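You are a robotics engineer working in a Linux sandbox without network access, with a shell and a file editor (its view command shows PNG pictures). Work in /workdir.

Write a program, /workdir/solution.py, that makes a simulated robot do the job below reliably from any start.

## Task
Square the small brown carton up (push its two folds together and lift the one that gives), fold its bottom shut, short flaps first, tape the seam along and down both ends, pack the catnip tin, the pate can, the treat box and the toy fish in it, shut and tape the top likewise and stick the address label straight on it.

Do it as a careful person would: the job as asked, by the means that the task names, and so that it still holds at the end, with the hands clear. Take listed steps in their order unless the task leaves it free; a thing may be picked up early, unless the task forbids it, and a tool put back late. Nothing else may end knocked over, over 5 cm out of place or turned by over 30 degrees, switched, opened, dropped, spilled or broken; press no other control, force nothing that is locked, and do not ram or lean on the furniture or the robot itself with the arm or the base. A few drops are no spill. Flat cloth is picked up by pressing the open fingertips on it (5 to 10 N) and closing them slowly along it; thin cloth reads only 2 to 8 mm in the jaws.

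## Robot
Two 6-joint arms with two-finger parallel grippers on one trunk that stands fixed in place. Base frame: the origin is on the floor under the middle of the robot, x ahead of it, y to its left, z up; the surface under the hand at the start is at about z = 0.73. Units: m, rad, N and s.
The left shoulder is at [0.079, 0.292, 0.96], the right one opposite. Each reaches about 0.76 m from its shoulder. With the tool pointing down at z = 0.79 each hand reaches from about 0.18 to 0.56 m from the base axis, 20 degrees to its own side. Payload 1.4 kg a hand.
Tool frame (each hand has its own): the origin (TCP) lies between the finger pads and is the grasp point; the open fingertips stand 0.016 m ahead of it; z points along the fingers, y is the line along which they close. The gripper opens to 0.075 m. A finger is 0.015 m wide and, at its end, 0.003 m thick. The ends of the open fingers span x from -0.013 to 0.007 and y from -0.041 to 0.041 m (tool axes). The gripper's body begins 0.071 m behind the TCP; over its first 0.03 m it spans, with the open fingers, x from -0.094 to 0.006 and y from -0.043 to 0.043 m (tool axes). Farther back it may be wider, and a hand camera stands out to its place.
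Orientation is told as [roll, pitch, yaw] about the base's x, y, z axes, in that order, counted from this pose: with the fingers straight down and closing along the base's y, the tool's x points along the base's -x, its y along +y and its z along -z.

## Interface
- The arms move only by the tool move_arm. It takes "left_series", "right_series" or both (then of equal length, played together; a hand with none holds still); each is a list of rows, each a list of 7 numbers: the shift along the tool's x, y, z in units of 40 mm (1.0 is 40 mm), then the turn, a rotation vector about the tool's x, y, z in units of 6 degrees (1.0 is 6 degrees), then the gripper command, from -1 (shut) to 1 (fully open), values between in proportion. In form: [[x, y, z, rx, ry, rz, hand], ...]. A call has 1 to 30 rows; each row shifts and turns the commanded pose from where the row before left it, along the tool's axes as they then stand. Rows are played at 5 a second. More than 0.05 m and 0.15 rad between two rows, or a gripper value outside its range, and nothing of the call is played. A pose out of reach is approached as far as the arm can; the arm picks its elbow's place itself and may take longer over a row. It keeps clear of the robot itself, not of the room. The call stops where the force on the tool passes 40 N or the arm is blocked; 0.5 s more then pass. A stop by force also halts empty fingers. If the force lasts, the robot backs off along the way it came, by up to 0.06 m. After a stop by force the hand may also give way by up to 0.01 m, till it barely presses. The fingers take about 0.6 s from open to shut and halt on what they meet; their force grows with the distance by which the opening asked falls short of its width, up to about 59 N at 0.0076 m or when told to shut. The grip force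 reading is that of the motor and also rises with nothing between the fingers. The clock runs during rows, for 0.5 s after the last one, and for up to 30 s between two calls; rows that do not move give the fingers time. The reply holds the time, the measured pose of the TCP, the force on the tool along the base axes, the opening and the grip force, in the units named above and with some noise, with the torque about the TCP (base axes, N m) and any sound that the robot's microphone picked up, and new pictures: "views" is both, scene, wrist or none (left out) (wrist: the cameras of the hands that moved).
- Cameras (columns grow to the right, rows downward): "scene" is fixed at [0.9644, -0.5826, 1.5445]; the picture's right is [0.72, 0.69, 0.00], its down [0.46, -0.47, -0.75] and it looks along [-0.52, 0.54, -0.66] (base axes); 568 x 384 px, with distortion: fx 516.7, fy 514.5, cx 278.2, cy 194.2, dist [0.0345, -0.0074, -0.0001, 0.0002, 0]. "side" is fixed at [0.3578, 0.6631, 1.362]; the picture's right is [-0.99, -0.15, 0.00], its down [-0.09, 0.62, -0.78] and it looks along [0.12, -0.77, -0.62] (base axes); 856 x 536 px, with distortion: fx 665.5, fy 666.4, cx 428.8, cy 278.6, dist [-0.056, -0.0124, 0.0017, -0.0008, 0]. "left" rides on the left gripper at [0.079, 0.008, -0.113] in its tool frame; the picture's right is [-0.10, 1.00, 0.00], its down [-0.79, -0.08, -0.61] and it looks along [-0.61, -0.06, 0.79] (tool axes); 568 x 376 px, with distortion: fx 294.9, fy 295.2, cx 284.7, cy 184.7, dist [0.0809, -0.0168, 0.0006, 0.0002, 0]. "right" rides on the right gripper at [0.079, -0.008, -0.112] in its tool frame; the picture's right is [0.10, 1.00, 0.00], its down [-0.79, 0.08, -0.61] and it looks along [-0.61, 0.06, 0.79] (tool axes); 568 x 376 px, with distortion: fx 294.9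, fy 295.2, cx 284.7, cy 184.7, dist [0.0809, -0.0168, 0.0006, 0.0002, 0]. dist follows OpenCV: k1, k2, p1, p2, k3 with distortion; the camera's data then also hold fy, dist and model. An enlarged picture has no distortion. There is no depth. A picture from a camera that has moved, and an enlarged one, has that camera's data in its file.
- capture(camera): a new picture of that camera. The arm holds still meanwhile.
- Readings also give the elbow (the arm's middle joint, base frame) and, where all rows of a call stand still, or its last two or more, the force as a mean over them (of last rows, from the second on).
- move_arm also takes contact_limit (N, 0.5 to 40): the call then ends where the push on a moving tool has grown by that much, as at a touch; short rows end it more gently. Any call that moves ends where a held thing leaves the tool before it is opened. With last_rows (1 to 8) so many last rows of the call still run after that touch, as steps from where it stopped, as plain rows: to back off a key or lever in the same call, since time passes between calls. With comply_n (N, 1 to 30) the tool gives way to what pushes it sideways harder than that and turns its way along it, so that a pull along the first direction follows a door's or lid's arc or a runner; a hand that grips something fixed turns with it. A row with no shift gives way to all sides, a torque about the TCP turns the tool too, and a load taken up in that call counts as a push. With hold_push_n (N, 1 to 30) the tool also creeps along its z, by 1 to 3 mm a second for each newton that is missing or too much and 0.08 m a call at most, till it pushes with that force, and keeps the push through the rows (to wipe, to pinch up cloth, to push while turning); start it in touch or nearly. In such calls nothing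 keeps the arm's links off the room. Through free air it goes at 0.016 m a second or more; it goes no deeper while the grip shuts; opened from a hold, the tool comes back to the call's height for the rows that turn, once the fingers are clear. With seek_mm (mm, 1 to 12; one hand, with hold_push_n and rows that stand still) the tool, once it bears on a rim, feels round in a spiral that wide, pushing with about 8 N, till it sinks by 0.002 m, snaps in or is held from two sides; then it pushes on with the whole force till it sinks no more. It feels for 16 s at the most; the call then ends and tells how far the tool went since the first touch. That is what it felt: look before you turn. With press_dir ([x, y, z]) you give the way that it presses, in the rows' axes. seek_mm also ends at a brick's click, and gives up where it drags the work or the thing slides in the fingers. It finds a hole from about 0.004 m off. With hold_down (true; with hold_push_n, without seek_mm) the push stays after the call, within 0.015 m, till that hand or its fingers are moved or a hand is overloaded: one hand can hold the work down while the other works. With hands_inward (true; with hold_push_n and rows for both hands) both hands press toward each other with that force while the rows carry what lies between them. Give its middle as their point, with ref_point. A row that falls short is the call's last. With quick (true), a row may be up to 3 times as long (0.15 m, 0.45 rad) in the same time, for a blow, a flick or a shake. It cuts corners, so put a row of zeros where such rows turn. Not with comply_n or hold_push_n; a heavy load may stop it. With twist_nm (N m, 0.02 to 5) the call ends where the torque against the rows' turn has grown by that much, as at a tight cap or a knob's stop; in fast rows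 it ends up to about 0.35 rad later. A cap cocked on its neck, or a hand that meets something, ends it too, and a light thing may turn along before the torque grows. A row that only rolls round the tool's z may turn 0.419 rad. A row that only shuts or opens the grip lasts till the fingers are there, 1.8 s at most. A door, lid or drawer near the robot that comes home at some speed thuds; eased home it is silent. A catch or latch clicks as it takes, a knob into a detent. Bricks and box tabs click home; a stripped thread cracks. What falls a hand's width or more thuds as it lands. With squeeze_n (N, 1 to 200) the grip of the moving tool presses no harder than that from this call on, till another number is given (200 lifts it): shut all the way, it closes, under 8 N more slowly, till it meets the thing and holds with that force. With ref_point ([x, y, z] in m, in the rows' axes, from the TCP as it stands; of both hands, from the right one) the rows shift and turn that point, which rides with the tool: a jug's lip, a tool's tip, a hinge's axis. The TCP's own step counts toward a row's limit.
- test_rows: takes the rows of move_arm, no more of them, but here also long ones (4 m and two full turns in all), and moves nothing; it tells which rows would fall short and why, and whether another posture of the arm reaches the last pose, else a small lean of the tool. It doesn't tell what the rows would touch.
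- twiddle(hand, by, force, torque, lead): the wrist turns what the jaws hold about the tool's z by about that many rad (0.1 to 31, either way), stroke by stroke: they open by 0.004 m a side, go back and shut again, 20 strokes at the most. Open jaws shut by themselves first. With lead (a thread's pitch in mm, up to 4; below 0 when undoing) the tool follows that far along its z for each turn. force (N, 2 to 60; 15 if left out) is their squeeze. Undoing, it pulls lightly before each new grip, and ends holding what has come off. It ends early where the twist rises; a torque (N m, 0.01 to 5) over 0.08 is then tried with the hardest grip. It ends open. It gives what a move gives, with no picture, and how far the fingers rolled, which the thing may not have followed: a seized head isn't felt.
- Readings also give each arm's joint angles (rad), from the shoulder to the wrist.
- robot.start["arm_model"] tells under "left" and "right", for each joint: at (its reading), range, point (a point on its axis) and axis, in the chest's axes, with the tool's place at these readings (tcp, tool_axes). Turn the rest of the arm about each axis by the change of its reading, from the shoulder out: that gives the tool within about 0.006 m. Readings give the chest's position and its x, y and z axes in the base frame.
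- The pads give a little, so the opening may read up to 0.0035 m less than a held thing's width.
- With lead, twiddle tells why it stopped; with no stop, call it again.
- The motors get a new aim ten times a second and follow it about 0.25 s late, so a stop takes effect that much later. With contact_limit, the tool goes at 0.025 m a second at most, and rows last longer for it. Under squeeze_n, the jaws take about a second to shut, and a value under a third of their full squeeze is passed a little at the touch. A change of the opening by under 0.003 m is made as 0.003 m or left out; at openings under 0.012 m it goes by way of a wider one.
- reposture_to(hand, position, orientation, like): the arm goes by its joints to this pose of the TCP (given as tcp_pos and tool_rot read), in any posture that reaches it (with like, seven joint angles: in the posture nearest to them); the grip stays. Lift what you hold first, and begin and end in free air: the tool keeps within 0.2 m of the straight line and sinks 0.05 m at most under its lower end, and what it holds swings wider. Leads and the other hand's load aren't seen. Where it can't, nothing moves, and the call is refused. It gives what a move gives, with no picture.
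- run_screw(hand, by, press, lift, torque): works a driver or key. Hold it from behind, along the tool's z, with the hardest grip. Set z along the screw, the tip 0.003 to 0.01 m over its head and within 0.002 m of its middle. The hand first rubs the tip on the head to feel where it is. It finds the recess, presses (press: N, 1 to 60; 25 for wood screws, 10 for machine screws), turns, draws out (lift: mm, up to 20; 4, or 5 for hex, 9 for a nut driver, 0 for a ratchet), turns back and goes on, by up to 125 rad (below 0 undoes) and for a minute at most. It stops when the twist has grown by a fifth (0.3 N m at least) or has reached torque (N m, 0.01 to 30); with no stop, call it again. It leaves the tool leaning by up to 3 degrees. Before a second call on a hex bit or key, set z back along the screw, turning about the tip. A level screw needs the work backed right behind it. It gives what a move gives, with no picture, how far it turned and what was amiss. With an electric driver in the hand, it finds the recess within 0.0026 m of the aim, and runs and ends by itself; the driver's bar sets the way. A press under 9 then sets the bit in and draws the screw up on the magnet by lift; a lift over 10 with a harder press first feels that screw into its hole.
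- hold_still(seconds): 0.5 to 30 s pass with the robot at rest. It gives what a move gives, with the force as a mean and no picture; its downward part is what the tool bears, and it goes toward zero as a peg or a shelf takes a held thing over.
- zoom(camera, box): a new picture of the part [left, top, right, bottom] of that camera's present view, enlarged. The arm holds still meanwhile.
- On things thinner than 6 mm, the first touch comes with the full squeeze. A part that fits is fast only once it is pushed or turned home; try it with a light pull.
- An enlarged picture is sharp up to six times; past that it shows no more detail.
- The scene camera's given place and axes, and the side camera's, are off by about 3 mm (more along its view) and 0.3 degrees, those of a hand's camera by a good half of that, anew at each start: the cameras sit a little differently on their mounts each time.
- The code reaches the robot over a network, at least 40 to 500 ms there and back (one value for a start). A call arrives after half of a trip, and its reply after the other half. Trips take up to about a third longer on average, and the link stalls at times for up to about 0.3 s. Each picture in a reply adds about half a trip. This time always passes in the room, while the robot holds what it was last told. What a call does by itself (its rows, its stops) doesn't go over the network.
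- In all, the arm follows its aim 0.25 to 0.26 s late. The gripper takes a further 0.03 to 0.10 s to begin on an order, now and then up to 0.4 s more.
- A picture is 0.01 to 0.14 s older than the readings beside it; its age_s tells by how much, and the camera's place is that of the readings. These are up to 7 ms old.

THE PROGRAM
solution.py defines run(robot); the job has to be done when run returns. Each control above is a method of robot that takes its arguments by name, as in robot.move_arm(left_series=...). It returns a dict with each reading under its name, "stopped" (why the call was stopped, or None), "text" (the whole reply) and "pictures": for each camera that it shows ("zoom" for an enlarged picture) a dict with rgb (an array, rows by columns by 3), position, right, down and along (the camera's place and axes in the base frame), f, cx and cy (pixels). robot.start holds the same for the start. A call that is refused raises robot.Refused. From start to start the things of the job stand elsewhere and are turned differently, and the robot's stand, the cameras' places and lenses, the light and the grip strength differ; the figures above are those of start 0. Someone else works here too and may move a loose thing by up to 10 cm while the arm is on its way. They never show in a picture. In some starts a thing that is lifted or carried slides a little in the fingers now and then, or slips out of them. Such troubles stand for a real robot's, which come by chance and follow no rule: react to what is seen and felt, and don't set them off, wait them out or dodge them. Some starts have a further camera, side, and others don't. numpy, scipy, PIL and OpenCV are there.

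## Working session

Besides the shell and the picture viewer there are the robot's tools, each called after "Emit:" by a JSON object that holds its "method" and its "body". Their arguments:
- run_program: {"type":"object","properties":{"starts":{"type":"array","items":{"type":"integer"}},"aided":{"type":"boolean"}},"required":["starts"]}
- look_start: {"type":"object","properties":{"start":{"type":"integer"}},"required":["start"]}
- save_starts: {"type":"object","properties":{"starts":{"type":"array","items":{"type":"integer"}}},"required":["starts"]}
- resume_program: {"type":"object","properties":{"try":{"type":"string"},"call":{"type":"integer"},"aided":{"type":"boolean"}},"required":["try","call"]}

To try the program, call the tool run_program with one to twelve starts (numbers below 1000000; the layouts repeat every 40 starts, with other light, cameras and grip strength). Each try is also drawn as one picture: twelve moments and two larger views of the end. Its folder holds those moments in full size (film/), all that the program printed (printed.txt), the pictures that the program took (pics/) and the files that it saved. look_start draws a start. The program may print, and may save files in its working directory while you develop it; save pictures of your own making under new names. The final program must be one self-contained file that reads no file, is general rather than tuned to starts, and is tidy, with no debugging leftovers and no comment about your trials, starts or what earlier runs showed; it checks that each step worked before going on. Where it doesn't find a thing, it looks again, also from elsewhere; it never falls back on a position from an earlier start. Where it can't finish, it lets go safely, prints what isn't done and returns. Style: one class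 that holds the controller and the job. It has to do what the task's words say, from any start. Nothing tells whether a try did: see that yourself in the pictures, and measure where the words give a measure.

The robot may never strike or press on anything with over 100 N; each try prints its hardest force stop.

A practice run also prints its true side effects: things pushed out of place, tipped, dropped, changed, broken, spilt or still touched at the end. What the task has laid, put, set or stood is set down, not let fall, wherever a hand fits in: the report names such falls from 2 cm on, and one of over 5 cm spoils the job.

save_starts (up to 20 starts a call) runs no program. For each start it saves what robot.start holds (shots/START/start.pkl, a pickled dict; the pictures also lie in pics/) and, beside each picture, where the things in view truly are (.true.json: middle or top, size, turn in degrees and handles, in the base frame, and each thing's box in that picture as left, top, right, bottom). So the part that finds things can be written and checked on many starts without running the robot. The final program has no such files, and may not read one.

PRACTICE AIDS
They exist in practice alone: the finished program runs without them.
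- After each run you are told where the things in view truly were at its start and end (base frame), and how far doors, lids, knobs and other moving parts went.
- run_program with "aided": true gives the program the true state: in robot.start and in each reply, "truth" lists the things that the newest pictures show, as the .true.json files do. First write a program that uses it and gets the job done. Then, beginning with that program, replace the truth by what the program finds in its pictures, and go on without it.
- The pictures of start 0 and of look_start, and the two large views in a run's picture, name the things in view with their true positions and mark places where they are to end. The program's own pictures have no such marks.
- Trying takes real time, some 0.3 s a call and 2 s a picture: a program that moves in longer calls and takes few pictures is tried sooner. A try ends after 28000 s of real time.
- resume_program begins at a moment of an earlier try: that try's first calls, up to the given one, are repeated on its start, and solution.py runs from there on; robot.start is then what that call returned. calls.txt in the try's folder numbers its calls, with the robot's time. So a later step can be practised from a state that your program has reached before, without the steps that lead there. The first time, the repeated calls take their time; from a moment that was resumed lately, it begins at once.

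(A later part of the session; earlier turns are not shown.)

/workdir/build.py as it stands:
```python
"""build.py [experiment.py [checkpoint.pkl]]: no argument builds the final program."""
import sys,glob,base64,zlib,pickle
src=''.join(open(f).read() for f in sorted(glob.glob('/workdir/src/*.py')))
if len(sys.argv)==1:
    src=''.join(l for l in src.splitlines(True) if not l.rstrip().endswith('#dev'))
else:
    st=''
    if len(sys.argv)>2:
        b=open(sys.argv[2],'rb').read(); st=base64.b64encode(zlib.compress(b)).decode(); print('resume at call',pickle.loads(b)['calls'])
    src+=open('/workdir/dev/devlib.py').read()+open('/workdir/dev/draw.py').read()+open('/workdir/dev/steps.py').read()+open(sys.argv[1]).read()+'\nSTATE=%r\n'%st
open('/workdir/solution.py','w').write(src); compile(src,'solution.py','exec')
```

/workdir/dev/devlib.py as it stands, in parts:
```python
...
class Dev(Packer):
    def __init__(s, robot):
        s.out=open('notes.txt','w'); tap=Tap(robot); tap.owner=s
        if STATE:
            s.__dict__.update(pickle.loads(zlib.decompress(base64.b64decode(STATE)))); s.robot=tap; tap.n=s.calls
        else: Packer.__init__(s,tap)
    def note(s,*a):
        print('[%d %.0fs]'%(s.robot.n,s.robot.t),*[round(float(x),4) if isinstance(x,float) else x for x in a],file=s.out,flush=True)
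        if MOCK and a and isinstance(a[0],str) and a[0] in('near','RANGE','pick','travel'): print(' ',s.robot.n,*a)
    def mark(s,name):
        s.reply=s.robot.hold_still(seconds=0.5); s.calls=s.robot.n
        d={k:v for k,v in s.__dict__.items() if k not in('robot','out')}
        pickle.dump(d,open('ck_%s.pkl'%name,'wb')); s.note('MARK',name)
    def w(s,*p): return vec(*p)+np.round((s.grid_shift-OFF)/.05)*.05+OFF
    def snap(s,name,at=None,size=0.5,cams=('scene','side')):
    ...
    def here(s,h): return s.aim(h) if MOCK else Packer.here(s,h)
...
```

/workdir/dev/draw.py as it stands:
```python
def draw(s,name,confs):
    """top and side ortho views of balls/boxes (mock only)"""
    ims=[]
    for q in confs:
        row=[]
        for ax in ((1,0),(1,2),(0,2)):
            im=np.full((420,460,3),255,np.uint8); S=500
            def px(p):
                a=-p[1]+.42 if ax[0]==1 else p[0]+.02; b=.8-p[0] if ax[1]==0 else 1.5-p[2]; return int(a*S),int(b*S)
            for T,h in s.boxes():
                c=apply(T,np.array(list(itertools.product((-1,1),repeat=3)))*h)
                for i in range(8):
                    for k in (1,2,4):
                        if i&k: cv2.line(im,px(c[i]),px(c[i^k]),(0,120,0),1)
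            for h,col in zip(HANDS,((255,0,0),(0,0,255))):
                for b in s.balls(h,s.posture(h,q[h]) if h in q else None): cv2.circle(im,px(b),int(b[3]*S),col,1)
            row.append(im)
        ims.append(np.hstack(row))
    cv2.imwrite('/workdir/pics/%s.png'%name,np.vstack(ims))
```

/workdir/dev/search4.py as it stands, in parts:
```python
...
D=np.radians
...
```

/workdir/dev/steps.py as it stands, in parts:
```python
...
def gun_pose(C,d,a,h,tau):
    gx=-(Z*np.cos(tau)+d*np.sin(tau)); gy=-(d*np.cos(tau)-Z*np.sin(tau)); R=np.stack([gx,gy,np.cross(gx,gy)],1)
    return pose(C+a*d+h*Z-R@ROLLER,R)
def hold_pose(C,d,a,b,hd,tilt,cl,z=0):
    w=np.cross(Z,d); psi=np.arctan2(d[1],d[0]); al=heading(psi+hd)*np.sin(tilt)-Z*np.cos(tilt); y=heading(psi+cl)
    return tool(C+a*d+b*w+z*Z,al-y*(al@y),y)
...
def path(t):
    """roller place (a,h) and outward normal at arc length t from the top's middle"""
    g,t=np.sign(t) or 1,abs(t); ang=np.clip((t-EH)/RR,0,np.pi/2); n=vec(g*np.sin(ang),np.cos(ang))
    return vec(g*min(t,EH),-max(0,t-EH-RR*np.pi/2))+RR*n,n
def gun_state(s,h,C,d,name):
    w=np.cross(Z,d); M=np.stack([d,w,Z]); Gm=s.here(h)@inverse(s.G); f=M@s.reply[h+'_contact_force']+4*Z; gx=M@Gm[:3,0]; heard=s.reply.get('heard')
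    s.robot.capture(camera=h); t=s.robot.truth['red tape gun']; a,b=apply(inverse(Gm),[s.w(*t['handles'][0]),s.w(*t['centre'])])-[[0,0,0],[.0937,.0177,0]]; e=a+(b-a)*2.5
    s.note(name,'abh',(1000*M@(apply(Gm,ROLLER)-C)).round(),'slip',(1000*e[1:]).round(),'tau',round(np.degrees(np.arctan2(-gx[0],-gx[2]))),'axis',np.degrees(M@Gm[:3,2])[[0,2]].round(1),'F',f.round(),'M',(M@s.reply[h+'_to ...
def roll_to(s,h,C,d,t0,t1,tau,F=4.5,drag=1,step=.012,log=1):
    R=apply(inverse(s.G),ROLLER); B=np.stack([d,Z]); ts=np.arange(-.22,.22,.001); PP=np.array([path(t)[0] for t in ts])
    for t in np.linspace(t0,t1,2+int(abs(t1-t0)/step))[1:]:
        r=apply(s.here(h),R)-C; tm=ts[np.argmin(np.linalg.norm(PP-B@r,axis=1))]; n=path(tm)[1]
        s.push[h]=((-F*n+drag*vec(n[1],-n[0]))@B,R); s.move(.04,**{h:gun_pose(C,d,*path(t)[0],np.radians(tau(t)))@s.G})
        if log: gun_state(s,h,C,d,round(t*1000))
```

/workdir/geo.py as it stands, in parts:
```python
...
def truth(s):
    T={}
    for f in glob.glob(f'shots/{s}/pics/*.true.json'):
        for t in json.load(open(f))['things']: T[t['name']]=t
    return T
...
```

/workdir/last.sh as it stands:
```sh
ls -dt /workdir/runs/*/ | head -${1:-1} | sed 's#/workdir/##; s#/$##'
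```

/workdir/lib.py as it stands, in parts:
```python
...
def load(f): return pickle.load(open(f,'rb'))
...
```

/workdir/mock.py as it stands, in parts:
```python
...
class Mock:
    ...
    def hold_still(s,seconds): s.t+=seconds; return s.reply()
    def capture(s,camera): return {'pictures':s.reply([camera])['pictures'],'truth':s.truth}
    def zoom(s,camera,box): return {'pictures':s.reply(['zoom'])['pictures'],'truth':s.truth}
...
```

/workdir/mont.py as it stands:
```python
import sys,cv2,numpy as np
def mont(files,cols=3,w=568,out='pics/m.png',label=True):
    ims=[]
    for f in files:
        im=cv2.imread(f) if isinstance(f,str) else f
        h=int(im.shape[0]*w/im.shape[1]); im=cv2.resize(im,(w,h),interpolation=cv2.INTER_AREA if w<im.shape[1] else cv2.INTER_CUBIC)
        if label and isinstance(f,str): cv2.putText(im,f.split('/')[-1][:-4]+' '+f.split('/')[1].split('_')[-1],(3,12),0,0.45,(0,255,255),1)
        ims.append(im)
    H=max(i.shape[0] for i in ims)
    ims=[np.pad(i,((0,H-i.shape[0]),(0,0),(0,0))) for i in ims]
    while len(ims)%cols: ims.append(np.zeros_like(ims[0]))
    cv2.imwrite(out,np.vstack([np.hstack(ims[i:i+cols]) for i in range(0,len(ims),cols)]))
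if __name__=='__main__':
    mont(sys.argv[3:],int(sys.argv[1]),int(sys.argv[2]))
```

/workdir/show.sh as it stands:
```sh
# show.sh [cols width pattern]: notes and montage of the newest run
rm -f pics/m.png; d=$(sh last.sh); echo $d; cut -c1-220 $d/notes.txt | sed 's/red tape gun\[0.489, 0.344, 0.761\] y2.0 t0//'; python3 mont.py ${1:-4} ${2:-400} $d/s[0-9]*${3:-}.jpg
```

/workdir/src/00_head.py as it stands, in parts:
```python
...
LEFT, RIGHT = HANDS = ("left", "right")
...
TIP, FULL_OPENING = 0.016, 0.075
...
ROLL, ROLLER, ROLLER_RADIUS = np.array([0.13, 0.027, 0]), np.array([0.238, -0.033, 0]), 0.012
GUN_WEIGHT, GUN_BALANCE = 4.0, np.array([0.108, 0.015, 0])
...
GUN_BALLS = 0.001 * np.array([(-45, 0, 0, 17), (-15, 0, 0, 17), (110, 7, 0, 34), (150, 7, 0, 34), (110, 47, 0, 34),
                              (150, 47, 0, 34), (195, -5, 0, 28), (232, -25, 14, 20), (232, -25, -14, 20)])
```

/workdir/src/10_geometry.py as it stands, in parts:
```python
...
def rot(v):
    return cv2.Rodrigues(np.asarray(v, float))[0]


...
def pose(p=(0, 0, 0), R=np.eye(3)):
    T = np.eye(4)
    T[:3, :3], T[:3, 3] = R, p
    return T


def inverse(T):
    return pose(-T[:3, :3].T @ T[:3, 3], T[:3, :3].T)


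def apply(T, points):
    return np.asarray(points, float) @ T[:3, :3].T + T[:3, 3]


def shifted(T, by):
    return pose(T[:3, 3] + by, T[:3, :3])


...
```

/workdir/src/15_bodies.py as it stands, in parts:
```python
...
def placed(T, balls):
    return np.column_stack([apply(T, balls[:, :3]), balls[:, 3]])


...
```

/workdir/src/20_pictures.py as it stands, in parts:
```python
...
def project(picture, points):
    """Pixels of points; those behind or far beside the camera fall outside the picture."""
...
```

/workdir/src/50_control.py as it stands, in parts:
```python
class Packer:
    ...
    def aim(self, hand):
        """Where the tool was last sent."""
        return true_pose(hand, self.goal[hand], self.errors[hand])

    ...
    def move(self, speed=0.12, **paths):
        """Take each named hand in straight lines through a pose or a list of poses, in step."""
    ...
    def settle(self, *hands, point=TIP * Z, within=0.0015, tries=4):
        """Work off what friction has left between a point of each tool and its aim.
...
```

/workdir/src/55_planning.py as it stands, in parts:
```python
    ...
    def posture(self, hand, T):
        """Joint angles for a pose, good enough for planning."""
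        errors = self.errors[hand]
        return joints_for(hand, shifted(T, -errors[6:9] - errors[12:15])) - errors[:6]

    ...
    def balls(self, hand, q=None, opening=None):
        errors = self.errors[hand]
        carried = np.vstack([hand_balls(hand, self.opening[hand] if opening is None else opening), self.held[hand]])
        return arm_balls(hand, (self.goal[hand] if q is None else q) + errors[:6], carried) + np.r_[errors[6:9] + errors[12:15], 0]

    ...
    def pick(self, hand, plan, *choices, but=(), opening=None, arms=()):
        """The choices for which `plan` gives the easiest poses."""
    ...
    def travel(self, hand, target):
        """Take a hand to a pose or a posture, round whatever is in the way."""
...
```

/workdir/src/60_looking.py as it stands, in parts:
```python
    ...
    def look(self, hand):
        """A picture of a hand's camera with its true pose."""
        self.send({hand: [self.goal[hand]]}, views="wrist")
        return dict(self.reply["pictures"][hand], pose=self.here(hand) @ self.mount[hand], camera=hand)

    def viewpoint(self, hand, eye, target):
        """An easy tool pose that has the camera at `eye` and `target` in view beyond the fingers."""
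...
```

View /workdir/pics/m.png

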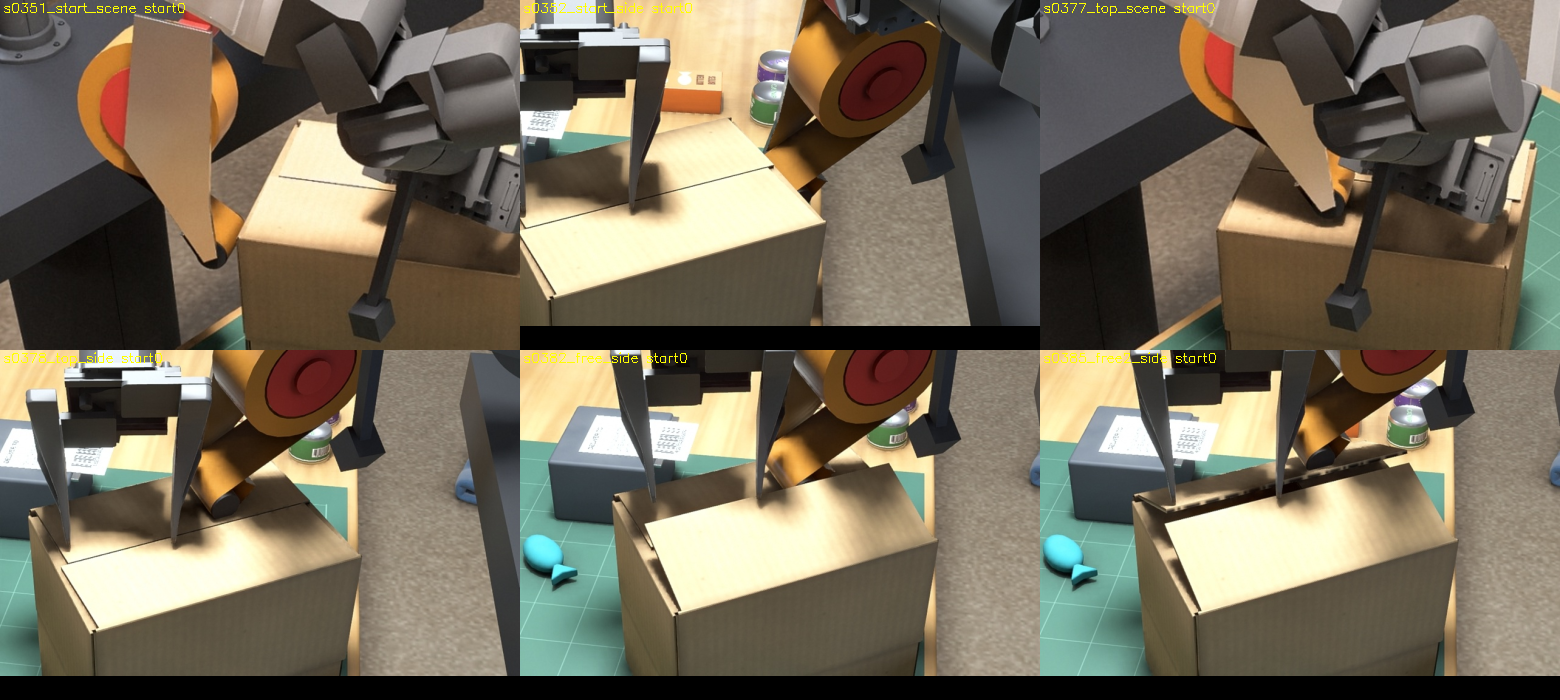

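```bash
cd /workdir && cat >> dev/steps.py <<'E'
def fix_grip(s,h):
    if MOCK: return
    s.robot.capture(camera=h); t=s.robot.truth['red tape gun']; a,b=apply(s.G@inverse(s.here(h)),[s.w(*t['handles'][0]),s.w(*t['centre'])]); ang=-np.arctan2((b-a)[2],(b-a)[0])
    s.G=inverse(pose(a*[1,0,1],rot(ang*Y)))@s.G; s.note('grip',np.degrees(ang),a); s.load[h]=(4*Z,apply(inverse(s.G),GUN_BALANCE)); s.held[h]=placed(inverse(s.G),GUN_BALLS)
E
python3 - <<'E'
s=open('/workdir/dev/devlib.py').read()
s=s.replace("s.robot=tap; tap.n=s.calls","s.robot=tap; tap.n=s.calls; s.reply=s.reply if MOCK else robot.start")
open('/workdir/dev/devlib.py','w').write(s)
E
cat > dev/e24.py <<'E'
def experiment(s):
    s.watch=('',); D=np.radians; C,d,p=s.tp; fix_grip(s,LEFT); R=apply(inverse(s.G),ROLLER)
    s.move(.03,left=gun_pose(C,d,-.129,-.045,D(7))@s.G); s.settle(LEFT,point=R); gun_state(s,LEFT,C,d,'start')
    for f in (0,1.5,3,4.5):
        s.push[LEFT]=(f*d,R); s.move(.02,left=gun_pose(C,d,-.1205,-.045,D(7))@s.G); gun_state(s,LEFT,C,d,'f%s'%f)
    roll_to(s,LEFT,C,d,-.172,-.05,lambda t:6,F=4,drag=1.5); s.snap('top',C-.05*d,.4); s.mark('top')
    s.push[RIGHT]=None; s.move(.04,right=shifted(s.aim(RIGHT),.03*Z)); s.robot.hold_still(seconds=2); s.snap('free',C,.4,('side',))
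    s.push[LEFT]=None; s.move(.04,left=shifted(s.aim(LEFT),.012*Z+.01*d)); s.robot.hold_still(seconds=4); s.snap('free2',C,.4,('side',))
E
python3 build.py dev/e24.py runs/046_start0/ck_pre.pkl && python3 mock.py
```

```text
resume at call 349
mock ok 41 calls 27 s
```

Emit:
{"method": "resume_program", "body": {"try": "046_start0", "call": 349, "aided": true}}

```text
start 0: the program ran to its end; ended at 670 s after 46 calls; force stops 0; side effects: craft tape gun is still touched; picture: runs/050_start0/film.png
truly, at the start (base frame, m): small brown carton middle [0.46, 0.14, 0.734], turned -90.0 degrees; catnip tin middle [0.368, -0.196, 0.75], turned 91.0 degrees; small brown carton inside top [0.415, 0.14, 0.81], turned -90.0 degrees; pate can middle [0.418, -0.288, 0.747], turned -147.0 degrees; treat box middle [0.448, -0.195, 0.748], turned -87.0 degrees; toy fish middle [0.657, -0.101, 0.743], turned -46.0 degrees; address label middle [0.59, -0.24, 0.807], turned -90.0 degrees; small brown carton left bottom flap middle [0.375, 0.17, 0.74], turned to 0.0 degrees (shut 90.0, open 0.0); small brown carton front bottom flap middle [0.371, 0.14, 0.734], turned to 0.0 degrees (shut 90.0, open 0.0); small brown carton left wall middle [0.46, 0.17, 0.74], turned to 2.0 degrees (shut 90.0, open 0.0); small brown carton back bottom flap middle [0.371, -0.01, 0.743], turned to 0.0 degrees (shut 90.0, open 0.0); small brown carton left top flap middle [0.545, 0.17, 0.74], turned to 0.0 degrees (shut 90.0, open 0.0); small brown carton front top flap middle [0.549, 0.14, 0.734], turned to 0.0 degrees (shut 90.0, open 0.0); small brown carton back wall middle [0.46, -0.01, 0.743], turned to 178.0 degrees (shut 90.0, open 0.0); small brown carton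 right bottom flap middle [0.375, -0.04, 0.736], turned to -0.0 degrees (shut 90.0, open 0.0); red tape gun middle [0.489, 0.344, 0.761], turned 2.0 degrees
truly, at the end (base frame, m): small brown carton middle [0.382, 0.093, 0.858], turned -148.0 degrees; catnip tin middle [0.327, -0.403, 0.748], turned 91.0 degrees; small brown carton inside top [0.423, 0.028, 0.903], turned -148.0 degrees; pate can middle [0.32, -0.488, 0.745], turned -148.0 degrees; treat box middle [0.423, -0.421, 0.746], turned -87.0 degrees; toy fish middle [0.657, -0.101, 0.743], turned -46.0 degrees; address label middle [0.59, -0.24, 0.807], turned -90.0 degrees; small brown carton left bottom flap middle [0.478, 0.064, 0.902], turned to 94.1 degrees (shut 90.0, open 0.0); small brown carton back bottom flap middle [0.438, -0.008, 0.909], turned to 90.5 degrees (shut 90.0, open 0.0); small brown carton front bottom flap middle [0.402, 0.061, 0.909], turned to 90.4 degrees (shut 90.0, open 0.0); red tape gun middle [0.362, -0.007, 1.092], turned -142.0 degrees; small brown carton left wall middle [0.511, 0.083, 0.858], turned to 87.5 degrees (shut 90.0, open 0.0); small brown carton back wall middle [0.458, -0.04, 0.858], turned to 92.5 degrees (shut 90.0, open 0.0); small brown carton right bottom flap middle [0.363, -0.011, 0.901], turned to 95.6 degrees (shut 90.0, open 0.0); small brown carton right wall middle [0.33, -0.03, 0.858], turned to 87.5 degrees (shut 90.0, open 0.0); small brown carton left top flap middle [0.511, 0.083, 0.774], turned to 0.1 degrees (shut 90.0, open 0.0)
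truly, parts that move: small brown carton left bottom flap turns from 90 (shut) to 0 (open) degrees: 0 at the start, 0 to 94.1 on the way, 94.1 at the end; small brown carton front bottom flap turns from 90 (shut) to 0 (open) degrees: 0 at the start, 0 to 90.4 on the way, 90.4 at the end; small brown carton left wall turns from 90 (shut) to 0 (open) degrees: 2 at the start, 2 to 87.5 on the way, 87.5 at the end; small brown carton back bottom flap turns from 90 (shut) to 0 (open) degrees: 0 at the start, 0 to 90.5 on the way, 90.5 at the end; small brown carton left top flap turns from 90 (shut) to 0 (open) degrees: 0 at the start, 0 to 0.1 on the way, 0.1 at the end; small brown carton front top flap turns from 90 (shut) to 0 (open) degrees: 0 at the start, 0 to 0 on the way, 0 at the end; small brown carton back wall turns from 90 (shut) to 0 (open) degrees: 178 at the start, 92.5 to 178 on the way, 92.5 at the end; small brown carton right bottom flap turns from 90 (shut) to 0 (open) degrees: -0 at the start, -0 to 95.6 on the way, 95.6 at the end
```

```bash
cd /workdir && sh show.sh 2 640
```

```text
runs/050_start0
[350 0s] grip 11.1079 [0.    0.    0.006]
[356 643s] start abh [-128.    3.  -48.] slip [3. 1.] tau 7 axis [0.3 1.3] F [-1.  1.  0.] M [-0.03 -0.1   0.11] None
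[358 644s] f0 abh [-118.    4.  -49.] slip [3. 2.] tau 7 axis [-0.2  1.3] F [-1.  1.  0.] M [ 0.03 -0.11  0.07] None
[360 645s] f1.5 abh [-116.    4.  -49.] slip [ 4. -1.] tau 7 axis [-0.1  1.3] F [-2.  2. -0.] M [-0.03  0.14  0.02] None
[362 646s] f3 abh [-116.    5.  -51.] slip [4. 0.] tau 7 axis [-0.1  1.5] F [-4.  2. -0.] M [0.05 0.51 0.04] None
[364 647s] f4.5 abh [-116.    5.  -51.] slip [ 3. -1.] tau 7 axis [0.1 1.6] F [-5.  2.  1.] M [ 0.1   0.71 -0.02] rip
[366 648s] -161 abh [-114.  -12.  -22.] slip [ 8. -2.] tau 6 axis [ 0.1 -1.7] F [-3.  0. -2.] M [ 0.01  0.67 -0.13] None
[368 649s] -150 abh [-114.  -11.  -14.] slip [ 5. -2.] tau 6 axis [ 0.  -1.6] F [-3. -1. -2.] M [-0.12  0.73 -0.14] None
[370 650s] -139 abh [-84. -17.  13.] slip [-7. -4.] tau 2 axis [-3.  -3.8] F [ 1. -0. -2.] M [-0.   -0.06 -0.03] None
[372 651s] -128 abh [-82.  -1.  10.] slip [-3.  2.] tau 2 axis [-3.5 -0.5] F [0. 1. 2.] M [-0.06 -0.34  0.03] rip
[374 652s] -117 abh [-86.   6.  10.] slip [-1.  2.] tau 2 axis [-2.8  0.9] F [-1.  2.  1.] M [-0.16 -0.24  0.03] rip
[376 654s] -105 abh [-80.   8.  10.] slip [-1.  2.] tau 3 axis [-2.3  1.5] F [-1.  1.  1.] M [-0.14 -0.22  0.03] None
[378 654s] -94 abh [-72.   8.  10.] slip [-1. -1.] tau 4 axis [-2.3  1.5] F [-2.  3.  1.] M [-0.05 -0.14  0.03] rip
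[380 656s] -83 abh [-62.   8.  11.] slip [-0.  1.] tau 4 axis [-2.6  1.5] F [-0.  2.  2.] M [-0.01 -0.11  0.02] rip
[382 657s] -72 abh [-54.   8.  10.] slip [-0.  1.] tau 5 axis [-2.3  1.6] F [-2.  3.  2.] M [ 0.09 -0.04  0.04] None
[384 658s] -61 abh [-46.   7.  10.] slip [0. 0.] tau 5 axis [-2.3  1.4] F [-2.  2.  3.] M [ 0.1  -0.08  0.06] None
[386 659s] -50 abh [-34.   7.  10.] slip [-0.  1.] tau 5 axis [-2.5  1.2] F [-2.  1.  2.] M [ 0.08 -0.07  0.02] rip
[388 659s] SNAP top [0.382, 0.093, 0.858] y-148.0 t90 bb=90 bw=92 fb=90 lb=94 lt=0 lw=88 rb=96 rw=88
[389 660s] MARK top
[392 664s] SNAP free [0.382, 0.093, 0.858] y-148.0 t90 bb=90 bw=92 fb=90 lb=94 lt=0 lw=88 rb=96 rw=88
[395 670s] SNAP free2 [0.382, 0.093, 0.858] y-148.0 t90 bb=90 bw=92 fb=90 lb=94 lt=0 lw=88 rb=96 rw=88
```

View /workdir/pics/m.png

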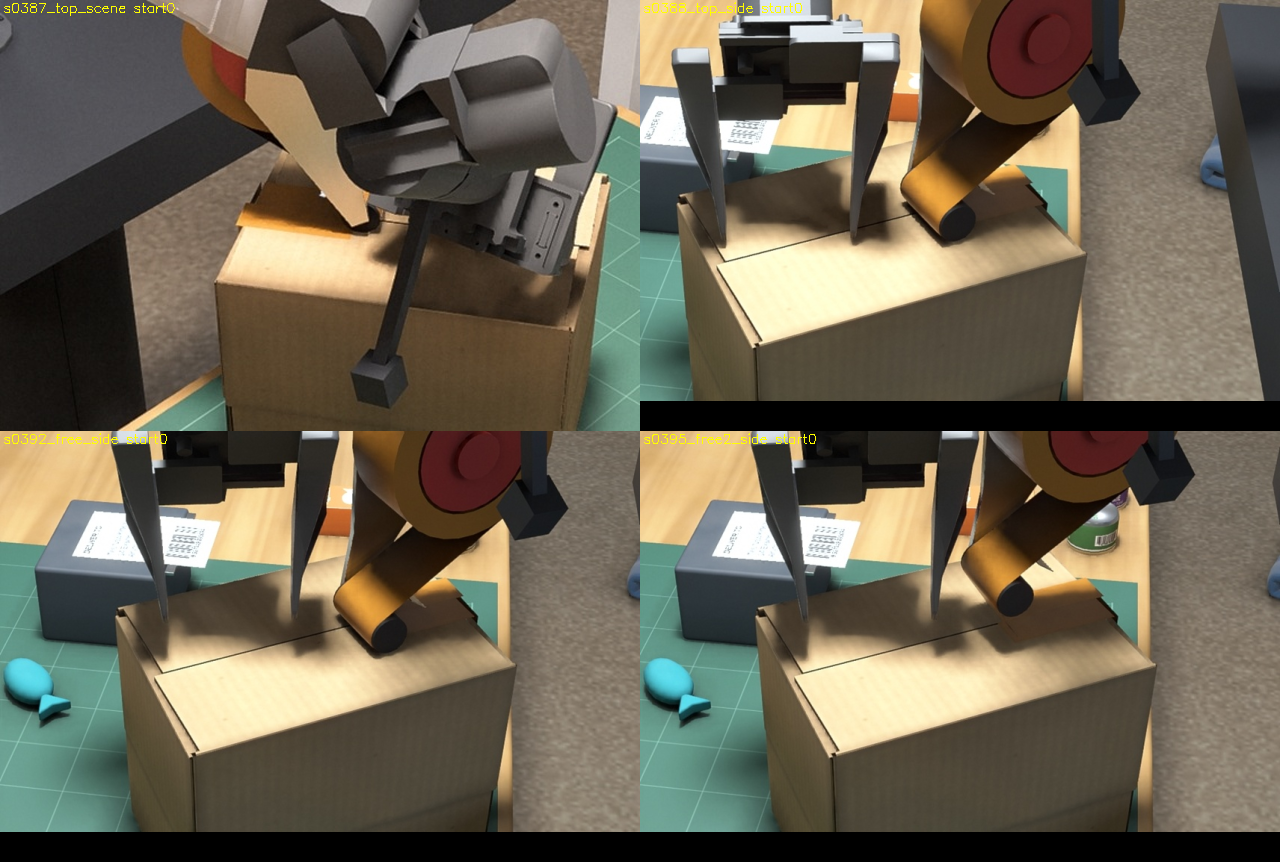

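```bash
cd /workdir && cat >> dev/steps.py <<'E'
def peek(s,h,name,eye,at):
    s.opening[h]=.075 if s.load[h] is None else 0; s.travel(h,s.viewpoint(h,eye,at)); p=s.look(h); u,v=project(p,at); r=min(284,p['f']*.14/np.linalg.norm(eye-at)); u=np.clip(u,r,568-r); v=np.clip(v,r*.66,376-r*.66)
    p=s.robot.zoom(camera=h,box=[int(u-r),int(v-r*.66),int(u+r),int(v+r*.66)])['pictures']['zoom']; cv2.imwrite('s%04d_%s.jpg'%(s.robot.n,name),p['rgb'][:,:,::-1])
E
cat > dev/e25.py <<'E'
def experiment(s):
    s.watch=('',); D=np.radians; C,d,p=s.tp; fix_grip(s,LEFT); R=apply(inverse(s.G),ROLLER); w=np.cross(Z,d)
    s.move(.03,left=gun_pose(C,d,-.129,-.045,D(7))@s.G); s.settle(LEFT,point=R)
    for f in (0,3,5):
        s.push[LEFT]=(f*d,R); s.move(.02,left=gun_pose(C,d,-.1205,-.045,D(7))@s.G)
    roll_to(s,LEFT,C,d,-.178,-.12,lambda t:6,F=5,drag=1,step=.007); roll_to(s,LEFT,C,d,-.12,-.05,lambda t:6,F=5,drag=1,step=.02,log=0)
    s.push[RIGHT]=None; s.move(.06,right=shifted(s.aim(RIGHT),.03*Z)); s.opening[RIGHT]=.04
    tau=lambda t: np.interp(t,(0,.12),(6,52))
    arms=[s.balls(LEFT,s.posture(LEFT,gun_pose(C,d,*path(t)[0],D(tau(t)))@s.G)) for t in np.arange(-.05,.19,.03)]
    p=s.pick(RIGHT,lambda a,hd,t,cl:[hold_pose(C,d,a,-.06,D(hd),D(t),D(hd+cl),z) for z in (.03,0)],(0,.03,.06),(90,75,105),(35,45,55),(90,),but=('carton',),arms=arms)
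    def H(z): return hold_pose(C,d,p[0],-.06,D(p[1]),D(p[2]),D(p[1]+p[3]),z)
    s.move(right=H(.03)); s.push[RIGHT]=(-12*Z,TIP*Z); s.move(.04,right=H(0)); s.mark('side')
    roll_to(s,LEFT,C,d,-.05,.08,tau,F=5,step=.03); roll_to(s,LEFT,C,d,.08,.18,tau,F=5); s.snap('down',C+.1*d,.5)
    for t in (44,36,28,20):
        s.push[LEFT]=(-2*d,R); s.move(.04,left=gun_pose(C,d,*path(.18)[0],D(t))@s.G); gun_state(s,LEFT,C,d,'tilt')
    s.push[LEFT]=None
    for a in (.135,.15,.18): s.move(.04,left=gun_pose(C,d,a,-.05,D(20))@s.G); gun_state(s,LEFT,C,d,'off')
    s.snap('off',C+.1*d,.4); s.push[RIGHT]=None; s.move(right=H(.05))
    peek(s,RIGHT,'near',C-.24*d-.13*w+.06*Z,C-.108*d-.02*Z)
E
python3 build.py dev/e25.py runs/046_start0/ck_pre.pkl && python3 mock.py
```

```text
resume at call 349
  376 pick right 1 [0, 75, 55, 90]
mock ok 80 calls 63 s
```

Emit:
{"method": "resume_program", "body": {"try": "046_start0", "call": 349, "aided": true}}

```text
start 0: the program ran to its end; ended at 705 s after 85 calls; force stops 0; side effects: craft tape gun is still touched; picture: runs/051_start0/film.png
truly, at the start (base frame, m): small brown carton middle [0.46, 0.14, 0.734], turned -90.0 degrees; catnip tin middle [0.368, -0.196, 0.75], turned 91.0 degrees; small brown carton inside top [0.415, 0.14, 0.81], turned -90.0 degrees; pate can middle [0.418, -0.288, 0.747], turned -147.0 degrees; treat box middle [0.448, -0.195, 0.748], turned -87.0 degrees; toy fish middle [0.657, -0.101, 0.743], turned -46.0 degrees; address label middle [0.59, -0.24, 0.807], turned -90.0 degrees; small brown carton left bottom flap middle [0.375, 0.17, 0.74], turned to 0.0 degrees (shut 90.0, open 0.0); small brown carton front bottom flap middle [0.371, 0.14, 0.734], turned to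 0.0 degrees (shut 90.0, open 0.0); small brown carton left wall middle [0.46, 0.17, 0.74], turned to 2.0 degrees (shut 90.0, open 0.0); small brown carton back bottom flap middle [0.371, -0.01, 0.743], turned to 0.0 degrees (shut 90.0, open 0.0); small brown carton left top flap middle [0.545, 0.17, 0.74], turned to 0.0 degrees (shut 90.0, open 0.0); small brown carton front top flap middle [0.549, 0.14, 0.734], turned to 0.0 degrees (shut 90.0, open 0.0); small brown carton back wall middle [0.46, -0.01, 0.743], turned to 178.0 degrees (shut 90.0, open 0.0); small brown carton right bottom flap middle [0.375, -0.04, 0.736], turned to -0.0 degrees (shut 90.0, open 0.0); red tape gun middle [0.489, 0.344, 0.761], turned 2.0 degrees
truly, at the end (base frame, m): small brown carton middle [0.362, 0.093, 0.858], turned -142.0 degrees; catnip tin middle [0.327, -0.403, 0.748], turned 91.0 degrees; small brown carton inside top [0.41, 0.033, 0.903], turned -142.0 degrees; pate can middle [0.32, -0.488, 0.745], turned -148.0 degrees; treat box middle [0.423, -0.421, 0.746], turned -87.0 degrees; toy fish middle [0.657, -0.101, 0.743], turned -46.0 degrees; address label middle [0.59, -0.24, 0.807], turned -90.0 degrees; red tape gun middle [0.578, 0.128, 1.016], turned -148.0 degrees; small brown carton right bottom flap middle [0.354, -0.013, 0.902], turned to 95.6 degrees (shut 90.0, open 0.0); small brown carton right wall middle [0.324, -0.036, 0.858], turned to 87.4 degrees (shut 90.0, open 0.0); small brown carton back bottom flap middle [0.429, -0.001, 0.909], turned to 90.4 degrees (shut 90.0, open 0.0); small brown carton back wall middle [0.452, -0.031, 0.858], turned to 92.6 degrees (shut 90.0, open 0.0); small brown carton front bottom flap middle [0.386, 0.063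, 0.909], turned to 90.3 degrees (shut 90.0, open 0.0); small brown carton right top flap middle [0.323, -0.035, 0.774], turned to 0.0 degrees (shut 90.0, open 0.0); small brown carton left bottom flap middle [0.46, 0.075, 0.903], turned to 94.1 degrees (shut 90.0, open 0.0); small brown carton back top flap middle [0.452, -0.031, 0.77], turned to 0.4 degrees (shut 90.0, open 0.0)
truly, parts that move: small brown carton left bottom flap turns from 90 (shut) to 0 (open) degrees: 0 at the start, 0 to 94.1 on the way, 94.1 at the end; small brown carton front bottom flap turns from 90 (shut) to 0 (open) degrees: 0 at the start, 0 to 90.4 on the way, 90.3 at the end; small brown carton left wall turns from 90 (shut) to 0 (open) degrees: 2 at the start, 2 to 87.4 on the way, 87.4 at the end; small brown carton back bottom flap turns from 90 (shut) to 0 (open) degrees: 0 at the start, 0 to 90.5 on the way, 90.4 at the end; small brown carton left top flap turns from 90 (shut) to 0 (open) degrees: 0 at the start, 0 to 0.1 on the way, 0.1 at the end; small brown carton front top flap turns from 90 (shut) to 0 (open) degrees: 0 at the start, 0 to 0 on the way, 0 at the end; small brown carton back wall turns from 90 (shut) to 0 (open) degrees: 178 at the start, 92.6 to 178 on the way, 92.6 at the end; small brown carton right bottom flap turns from 90 (shut) to 0 (open) degrees: -0 at the start, -0 to 95.6 on the way, 95.6 at the end
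```

```bash
cd /workdir && sh show.sh 3 560
```

```text
runs/051_start0
[350 0s] grip 11.1079 [0.    0.    0.006]
[360 647s] -172 abh [-113.    5.  -52.] slip [ 6. -2.] tau 6 axis [-0.3  1.7] F [-3.  1. -1.] M [ 0.06  0.82 -0.1 ] None
[362 648s] -165 abh [-113.   -1.  -40.] slip [ 5. -1.] tau 6 axis [-0.2  0.7] F [-5. -0. -3.] M [ 0.06  0.95 -0.04] rip
[364 649s] -159 abh [-113.   -4.  -31.] slip [6. 0.] tau 6 axis [-0.3  0.1] F [-4. -0. -3.] M [-0.02  0.93 -0.13] None
[366 650s] -152 abh [-113.   -5.  -24.] slip [ 7. -1.] tau 6 axis [-0.3 -0. ] F [-5.  0. -2.] M [-0.05  0.96 -0.13] None
[368 650s] -146 abh [-113.   -4.  -16.] slip [ 5. -1.] tau 6 axis [-0.3 -0.2] F [-5. -1. -3.] M [-0.03  0.81 -0.11] rip
[370 651s] -139 abh [-113.   -5.   -8.] slip [ 5. -1.] tau 6 axis [-0.2 -0.4] F [-3.  1. -3.] M [-0.07  0.85 -0.14] None
[372 652s] -133 abh [-60.  -8.  14.] slip [ 2. -2.] tau -2 axis [-5.9 -2.8] F [-1. -0. -2.] M [-0.09 -0.05 -0.04] rip
[374 653s] -126 abh [-81.  -1.  10.] slip [-2.  1.] tau 1 axis [-3.8 -0.8] F [ 1. -1.  4.] M [ 0.09 -0.5   0.08] rip
[376 654s] -120 abh [-89.   4.  10.] slip [1. 2.] tau 2 axis [-2.6  0.4] F [-0.  0.  2.] M [-0.13 -0.34  0.05] None
[381 660s] pick right 1 [0, 75, 55, 90]
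[384 664s] MARK side
[386 666s] -24 abh [-18.   4.  10.] slip [1. 2.] tau 6 axis [-1.6  1. ] F [-2.  2.  4.] M [ 0.01 -0.02  0.07] rip
[388 667s] 2 abh [10.  4. 10.] slip [-0.  1.] tau 7 axis [-2.   0.8] F [-3.  3.  3.] M [ 0.04 -0.03  0.07] rip
[390 670s] 28 abh [39.  5. 10.] slip [-1.  1.] tau 16 axis [-2.   0.7] F [-2.  3.  3.] M [-0.09 -0.1   0.  ] rip
[392 672s] 54 abh [65.  3. 10.] slip [-1. -1.] tau 26 axis [-1.5  0.3] F [-4.  2.  1.] M [-0.07  0.03  0.03] rip
[394 674s] 80 abh [92.  2. 10.] slip [-0. -2.] tau 35 axis [-1.6 -0. ] F [-4.  3.  3.] M [-0.05  0.17  0.01] rip
[396 676s] 91 abh [103.   1.  10.] slip [-1. -0.] tau 40 axis [-1.7  0.1] F [-4.  2.  4.] M [0.02 0.14 0.03] rip
[398 677s] 102 abh [130.   3. -15.] slip [-3. -1.] tau 42 axis [-2.9  1.6] F [-6.  2. -1.] M [-0.02 -0.36  0.03] None
[399 679s] TEXT heard: snap
[400 679s] 113 abh [70. 14. 27.] slip [5. 1.] tau 58 axis [3.6 2.4] F [-6.  3. -2.] M [-0.03 -0.42  0.06] snap
[402 681s] 124 abh [142.   3. -26.] slip [-2. -1.] tau 49 axis [-2.1  1.2] F [-7.  4. -1.] M [ 0.   -0.22  0.01] rip
[404 682s] 136 abh [115.   7. -19.] slip [1. 4.] tau 55 axis [-0.1  1.6] F [ 7. -1. -0.] M [ 0.06 -0.88 -0.05] rip
[406 683s] 147 abh [115.   6. -27.] slip [-1.  4.] tau 55 axis [-0.1  1.4] F [ 6. -1.  1.] M [ 0.09 -0.87 -0.04] None
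[408 684s] 158 abh [115.   6. -39.] slip [-1.  3.] tau 55 axis [-0.1  1.1] F [8. 0. 0.] M [ 0.09 -0.92 -0.03] None
[410 685s] 169 abh [115.   5. -47.] slip [1. 5.] tau 54 axis [-0.3  0.9] F [ 7. -0.  0.] M [ 0.05 -0.87 -0.07] rip
[412 686s] 180 abh [115.   5. -55.] slip [1. 3.] tau 54 axis [-0.3  0.7] F [6. 0. 1.] M [ 0.06 -0.86 -0.01] None
[414 686s] SNAP down [0.362, 0.093, 0.858] y-142.0 t90 bb=90 bt=0 bw=93 fb=90 lb=94 lw=87 rb=96 rw=87
[416 688s] tilt abh [116.   3. -51.] slip [-2.  2.] tau 46 axis [-0.2  0.5] F [ 6. -3. -1.] M [-0.01 -0.52 -0.05] None
[418 690s] tilt abh [118.   4. -51.] slip [0. 2.] tau 38 axis [-0.2  0.6] F [ 6. -2.  1.] M [-0.09 -0.47  0.03] None
[419 692s] TEXT heard: snap
[420 692s] tilt abh [121.   5. -51.] slip [0. 3.] tau 30 axis [-0.6  0.3] F [ 5. -1.  1.] M [ 0.06 -0.36 -0.07] snap
[422 693s] tilt abh [126.   0. -47.] slip [-1.  1.] tau 20 axis [-1.1 -0.1] F [ 6. -1.  2.] M [ 0.   -0.34 -0.03] None
[424 694s] off abh [147.   1. -45.] slip [-2.  1.] tau 19 axis [-1.5 -0.4] F [-4.  2. -1.] M [-0.1  -0.2   0.05] None
[426 696s] off abh [162.   1. -47.] slip [-3.  0.] tau 19 axis [-1.7 -0.3] F [-5.  3. -2.] M [-0.07 -0.23  0.05] None
[428 697s] off abh [191.   3. -44.] slip [-2. -0.] tau 19 axis [-1.7 -0.2] F [-4.  2. -2.] M [-0.07 -0.21  0.08] None
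[430 697s] SNAP off [0.362, 0.093, 0.858] y-142.0 t90 bb=90 bt=0 bw=93 fb=90 lb=94 lw=87 rb=96 rw=87
```

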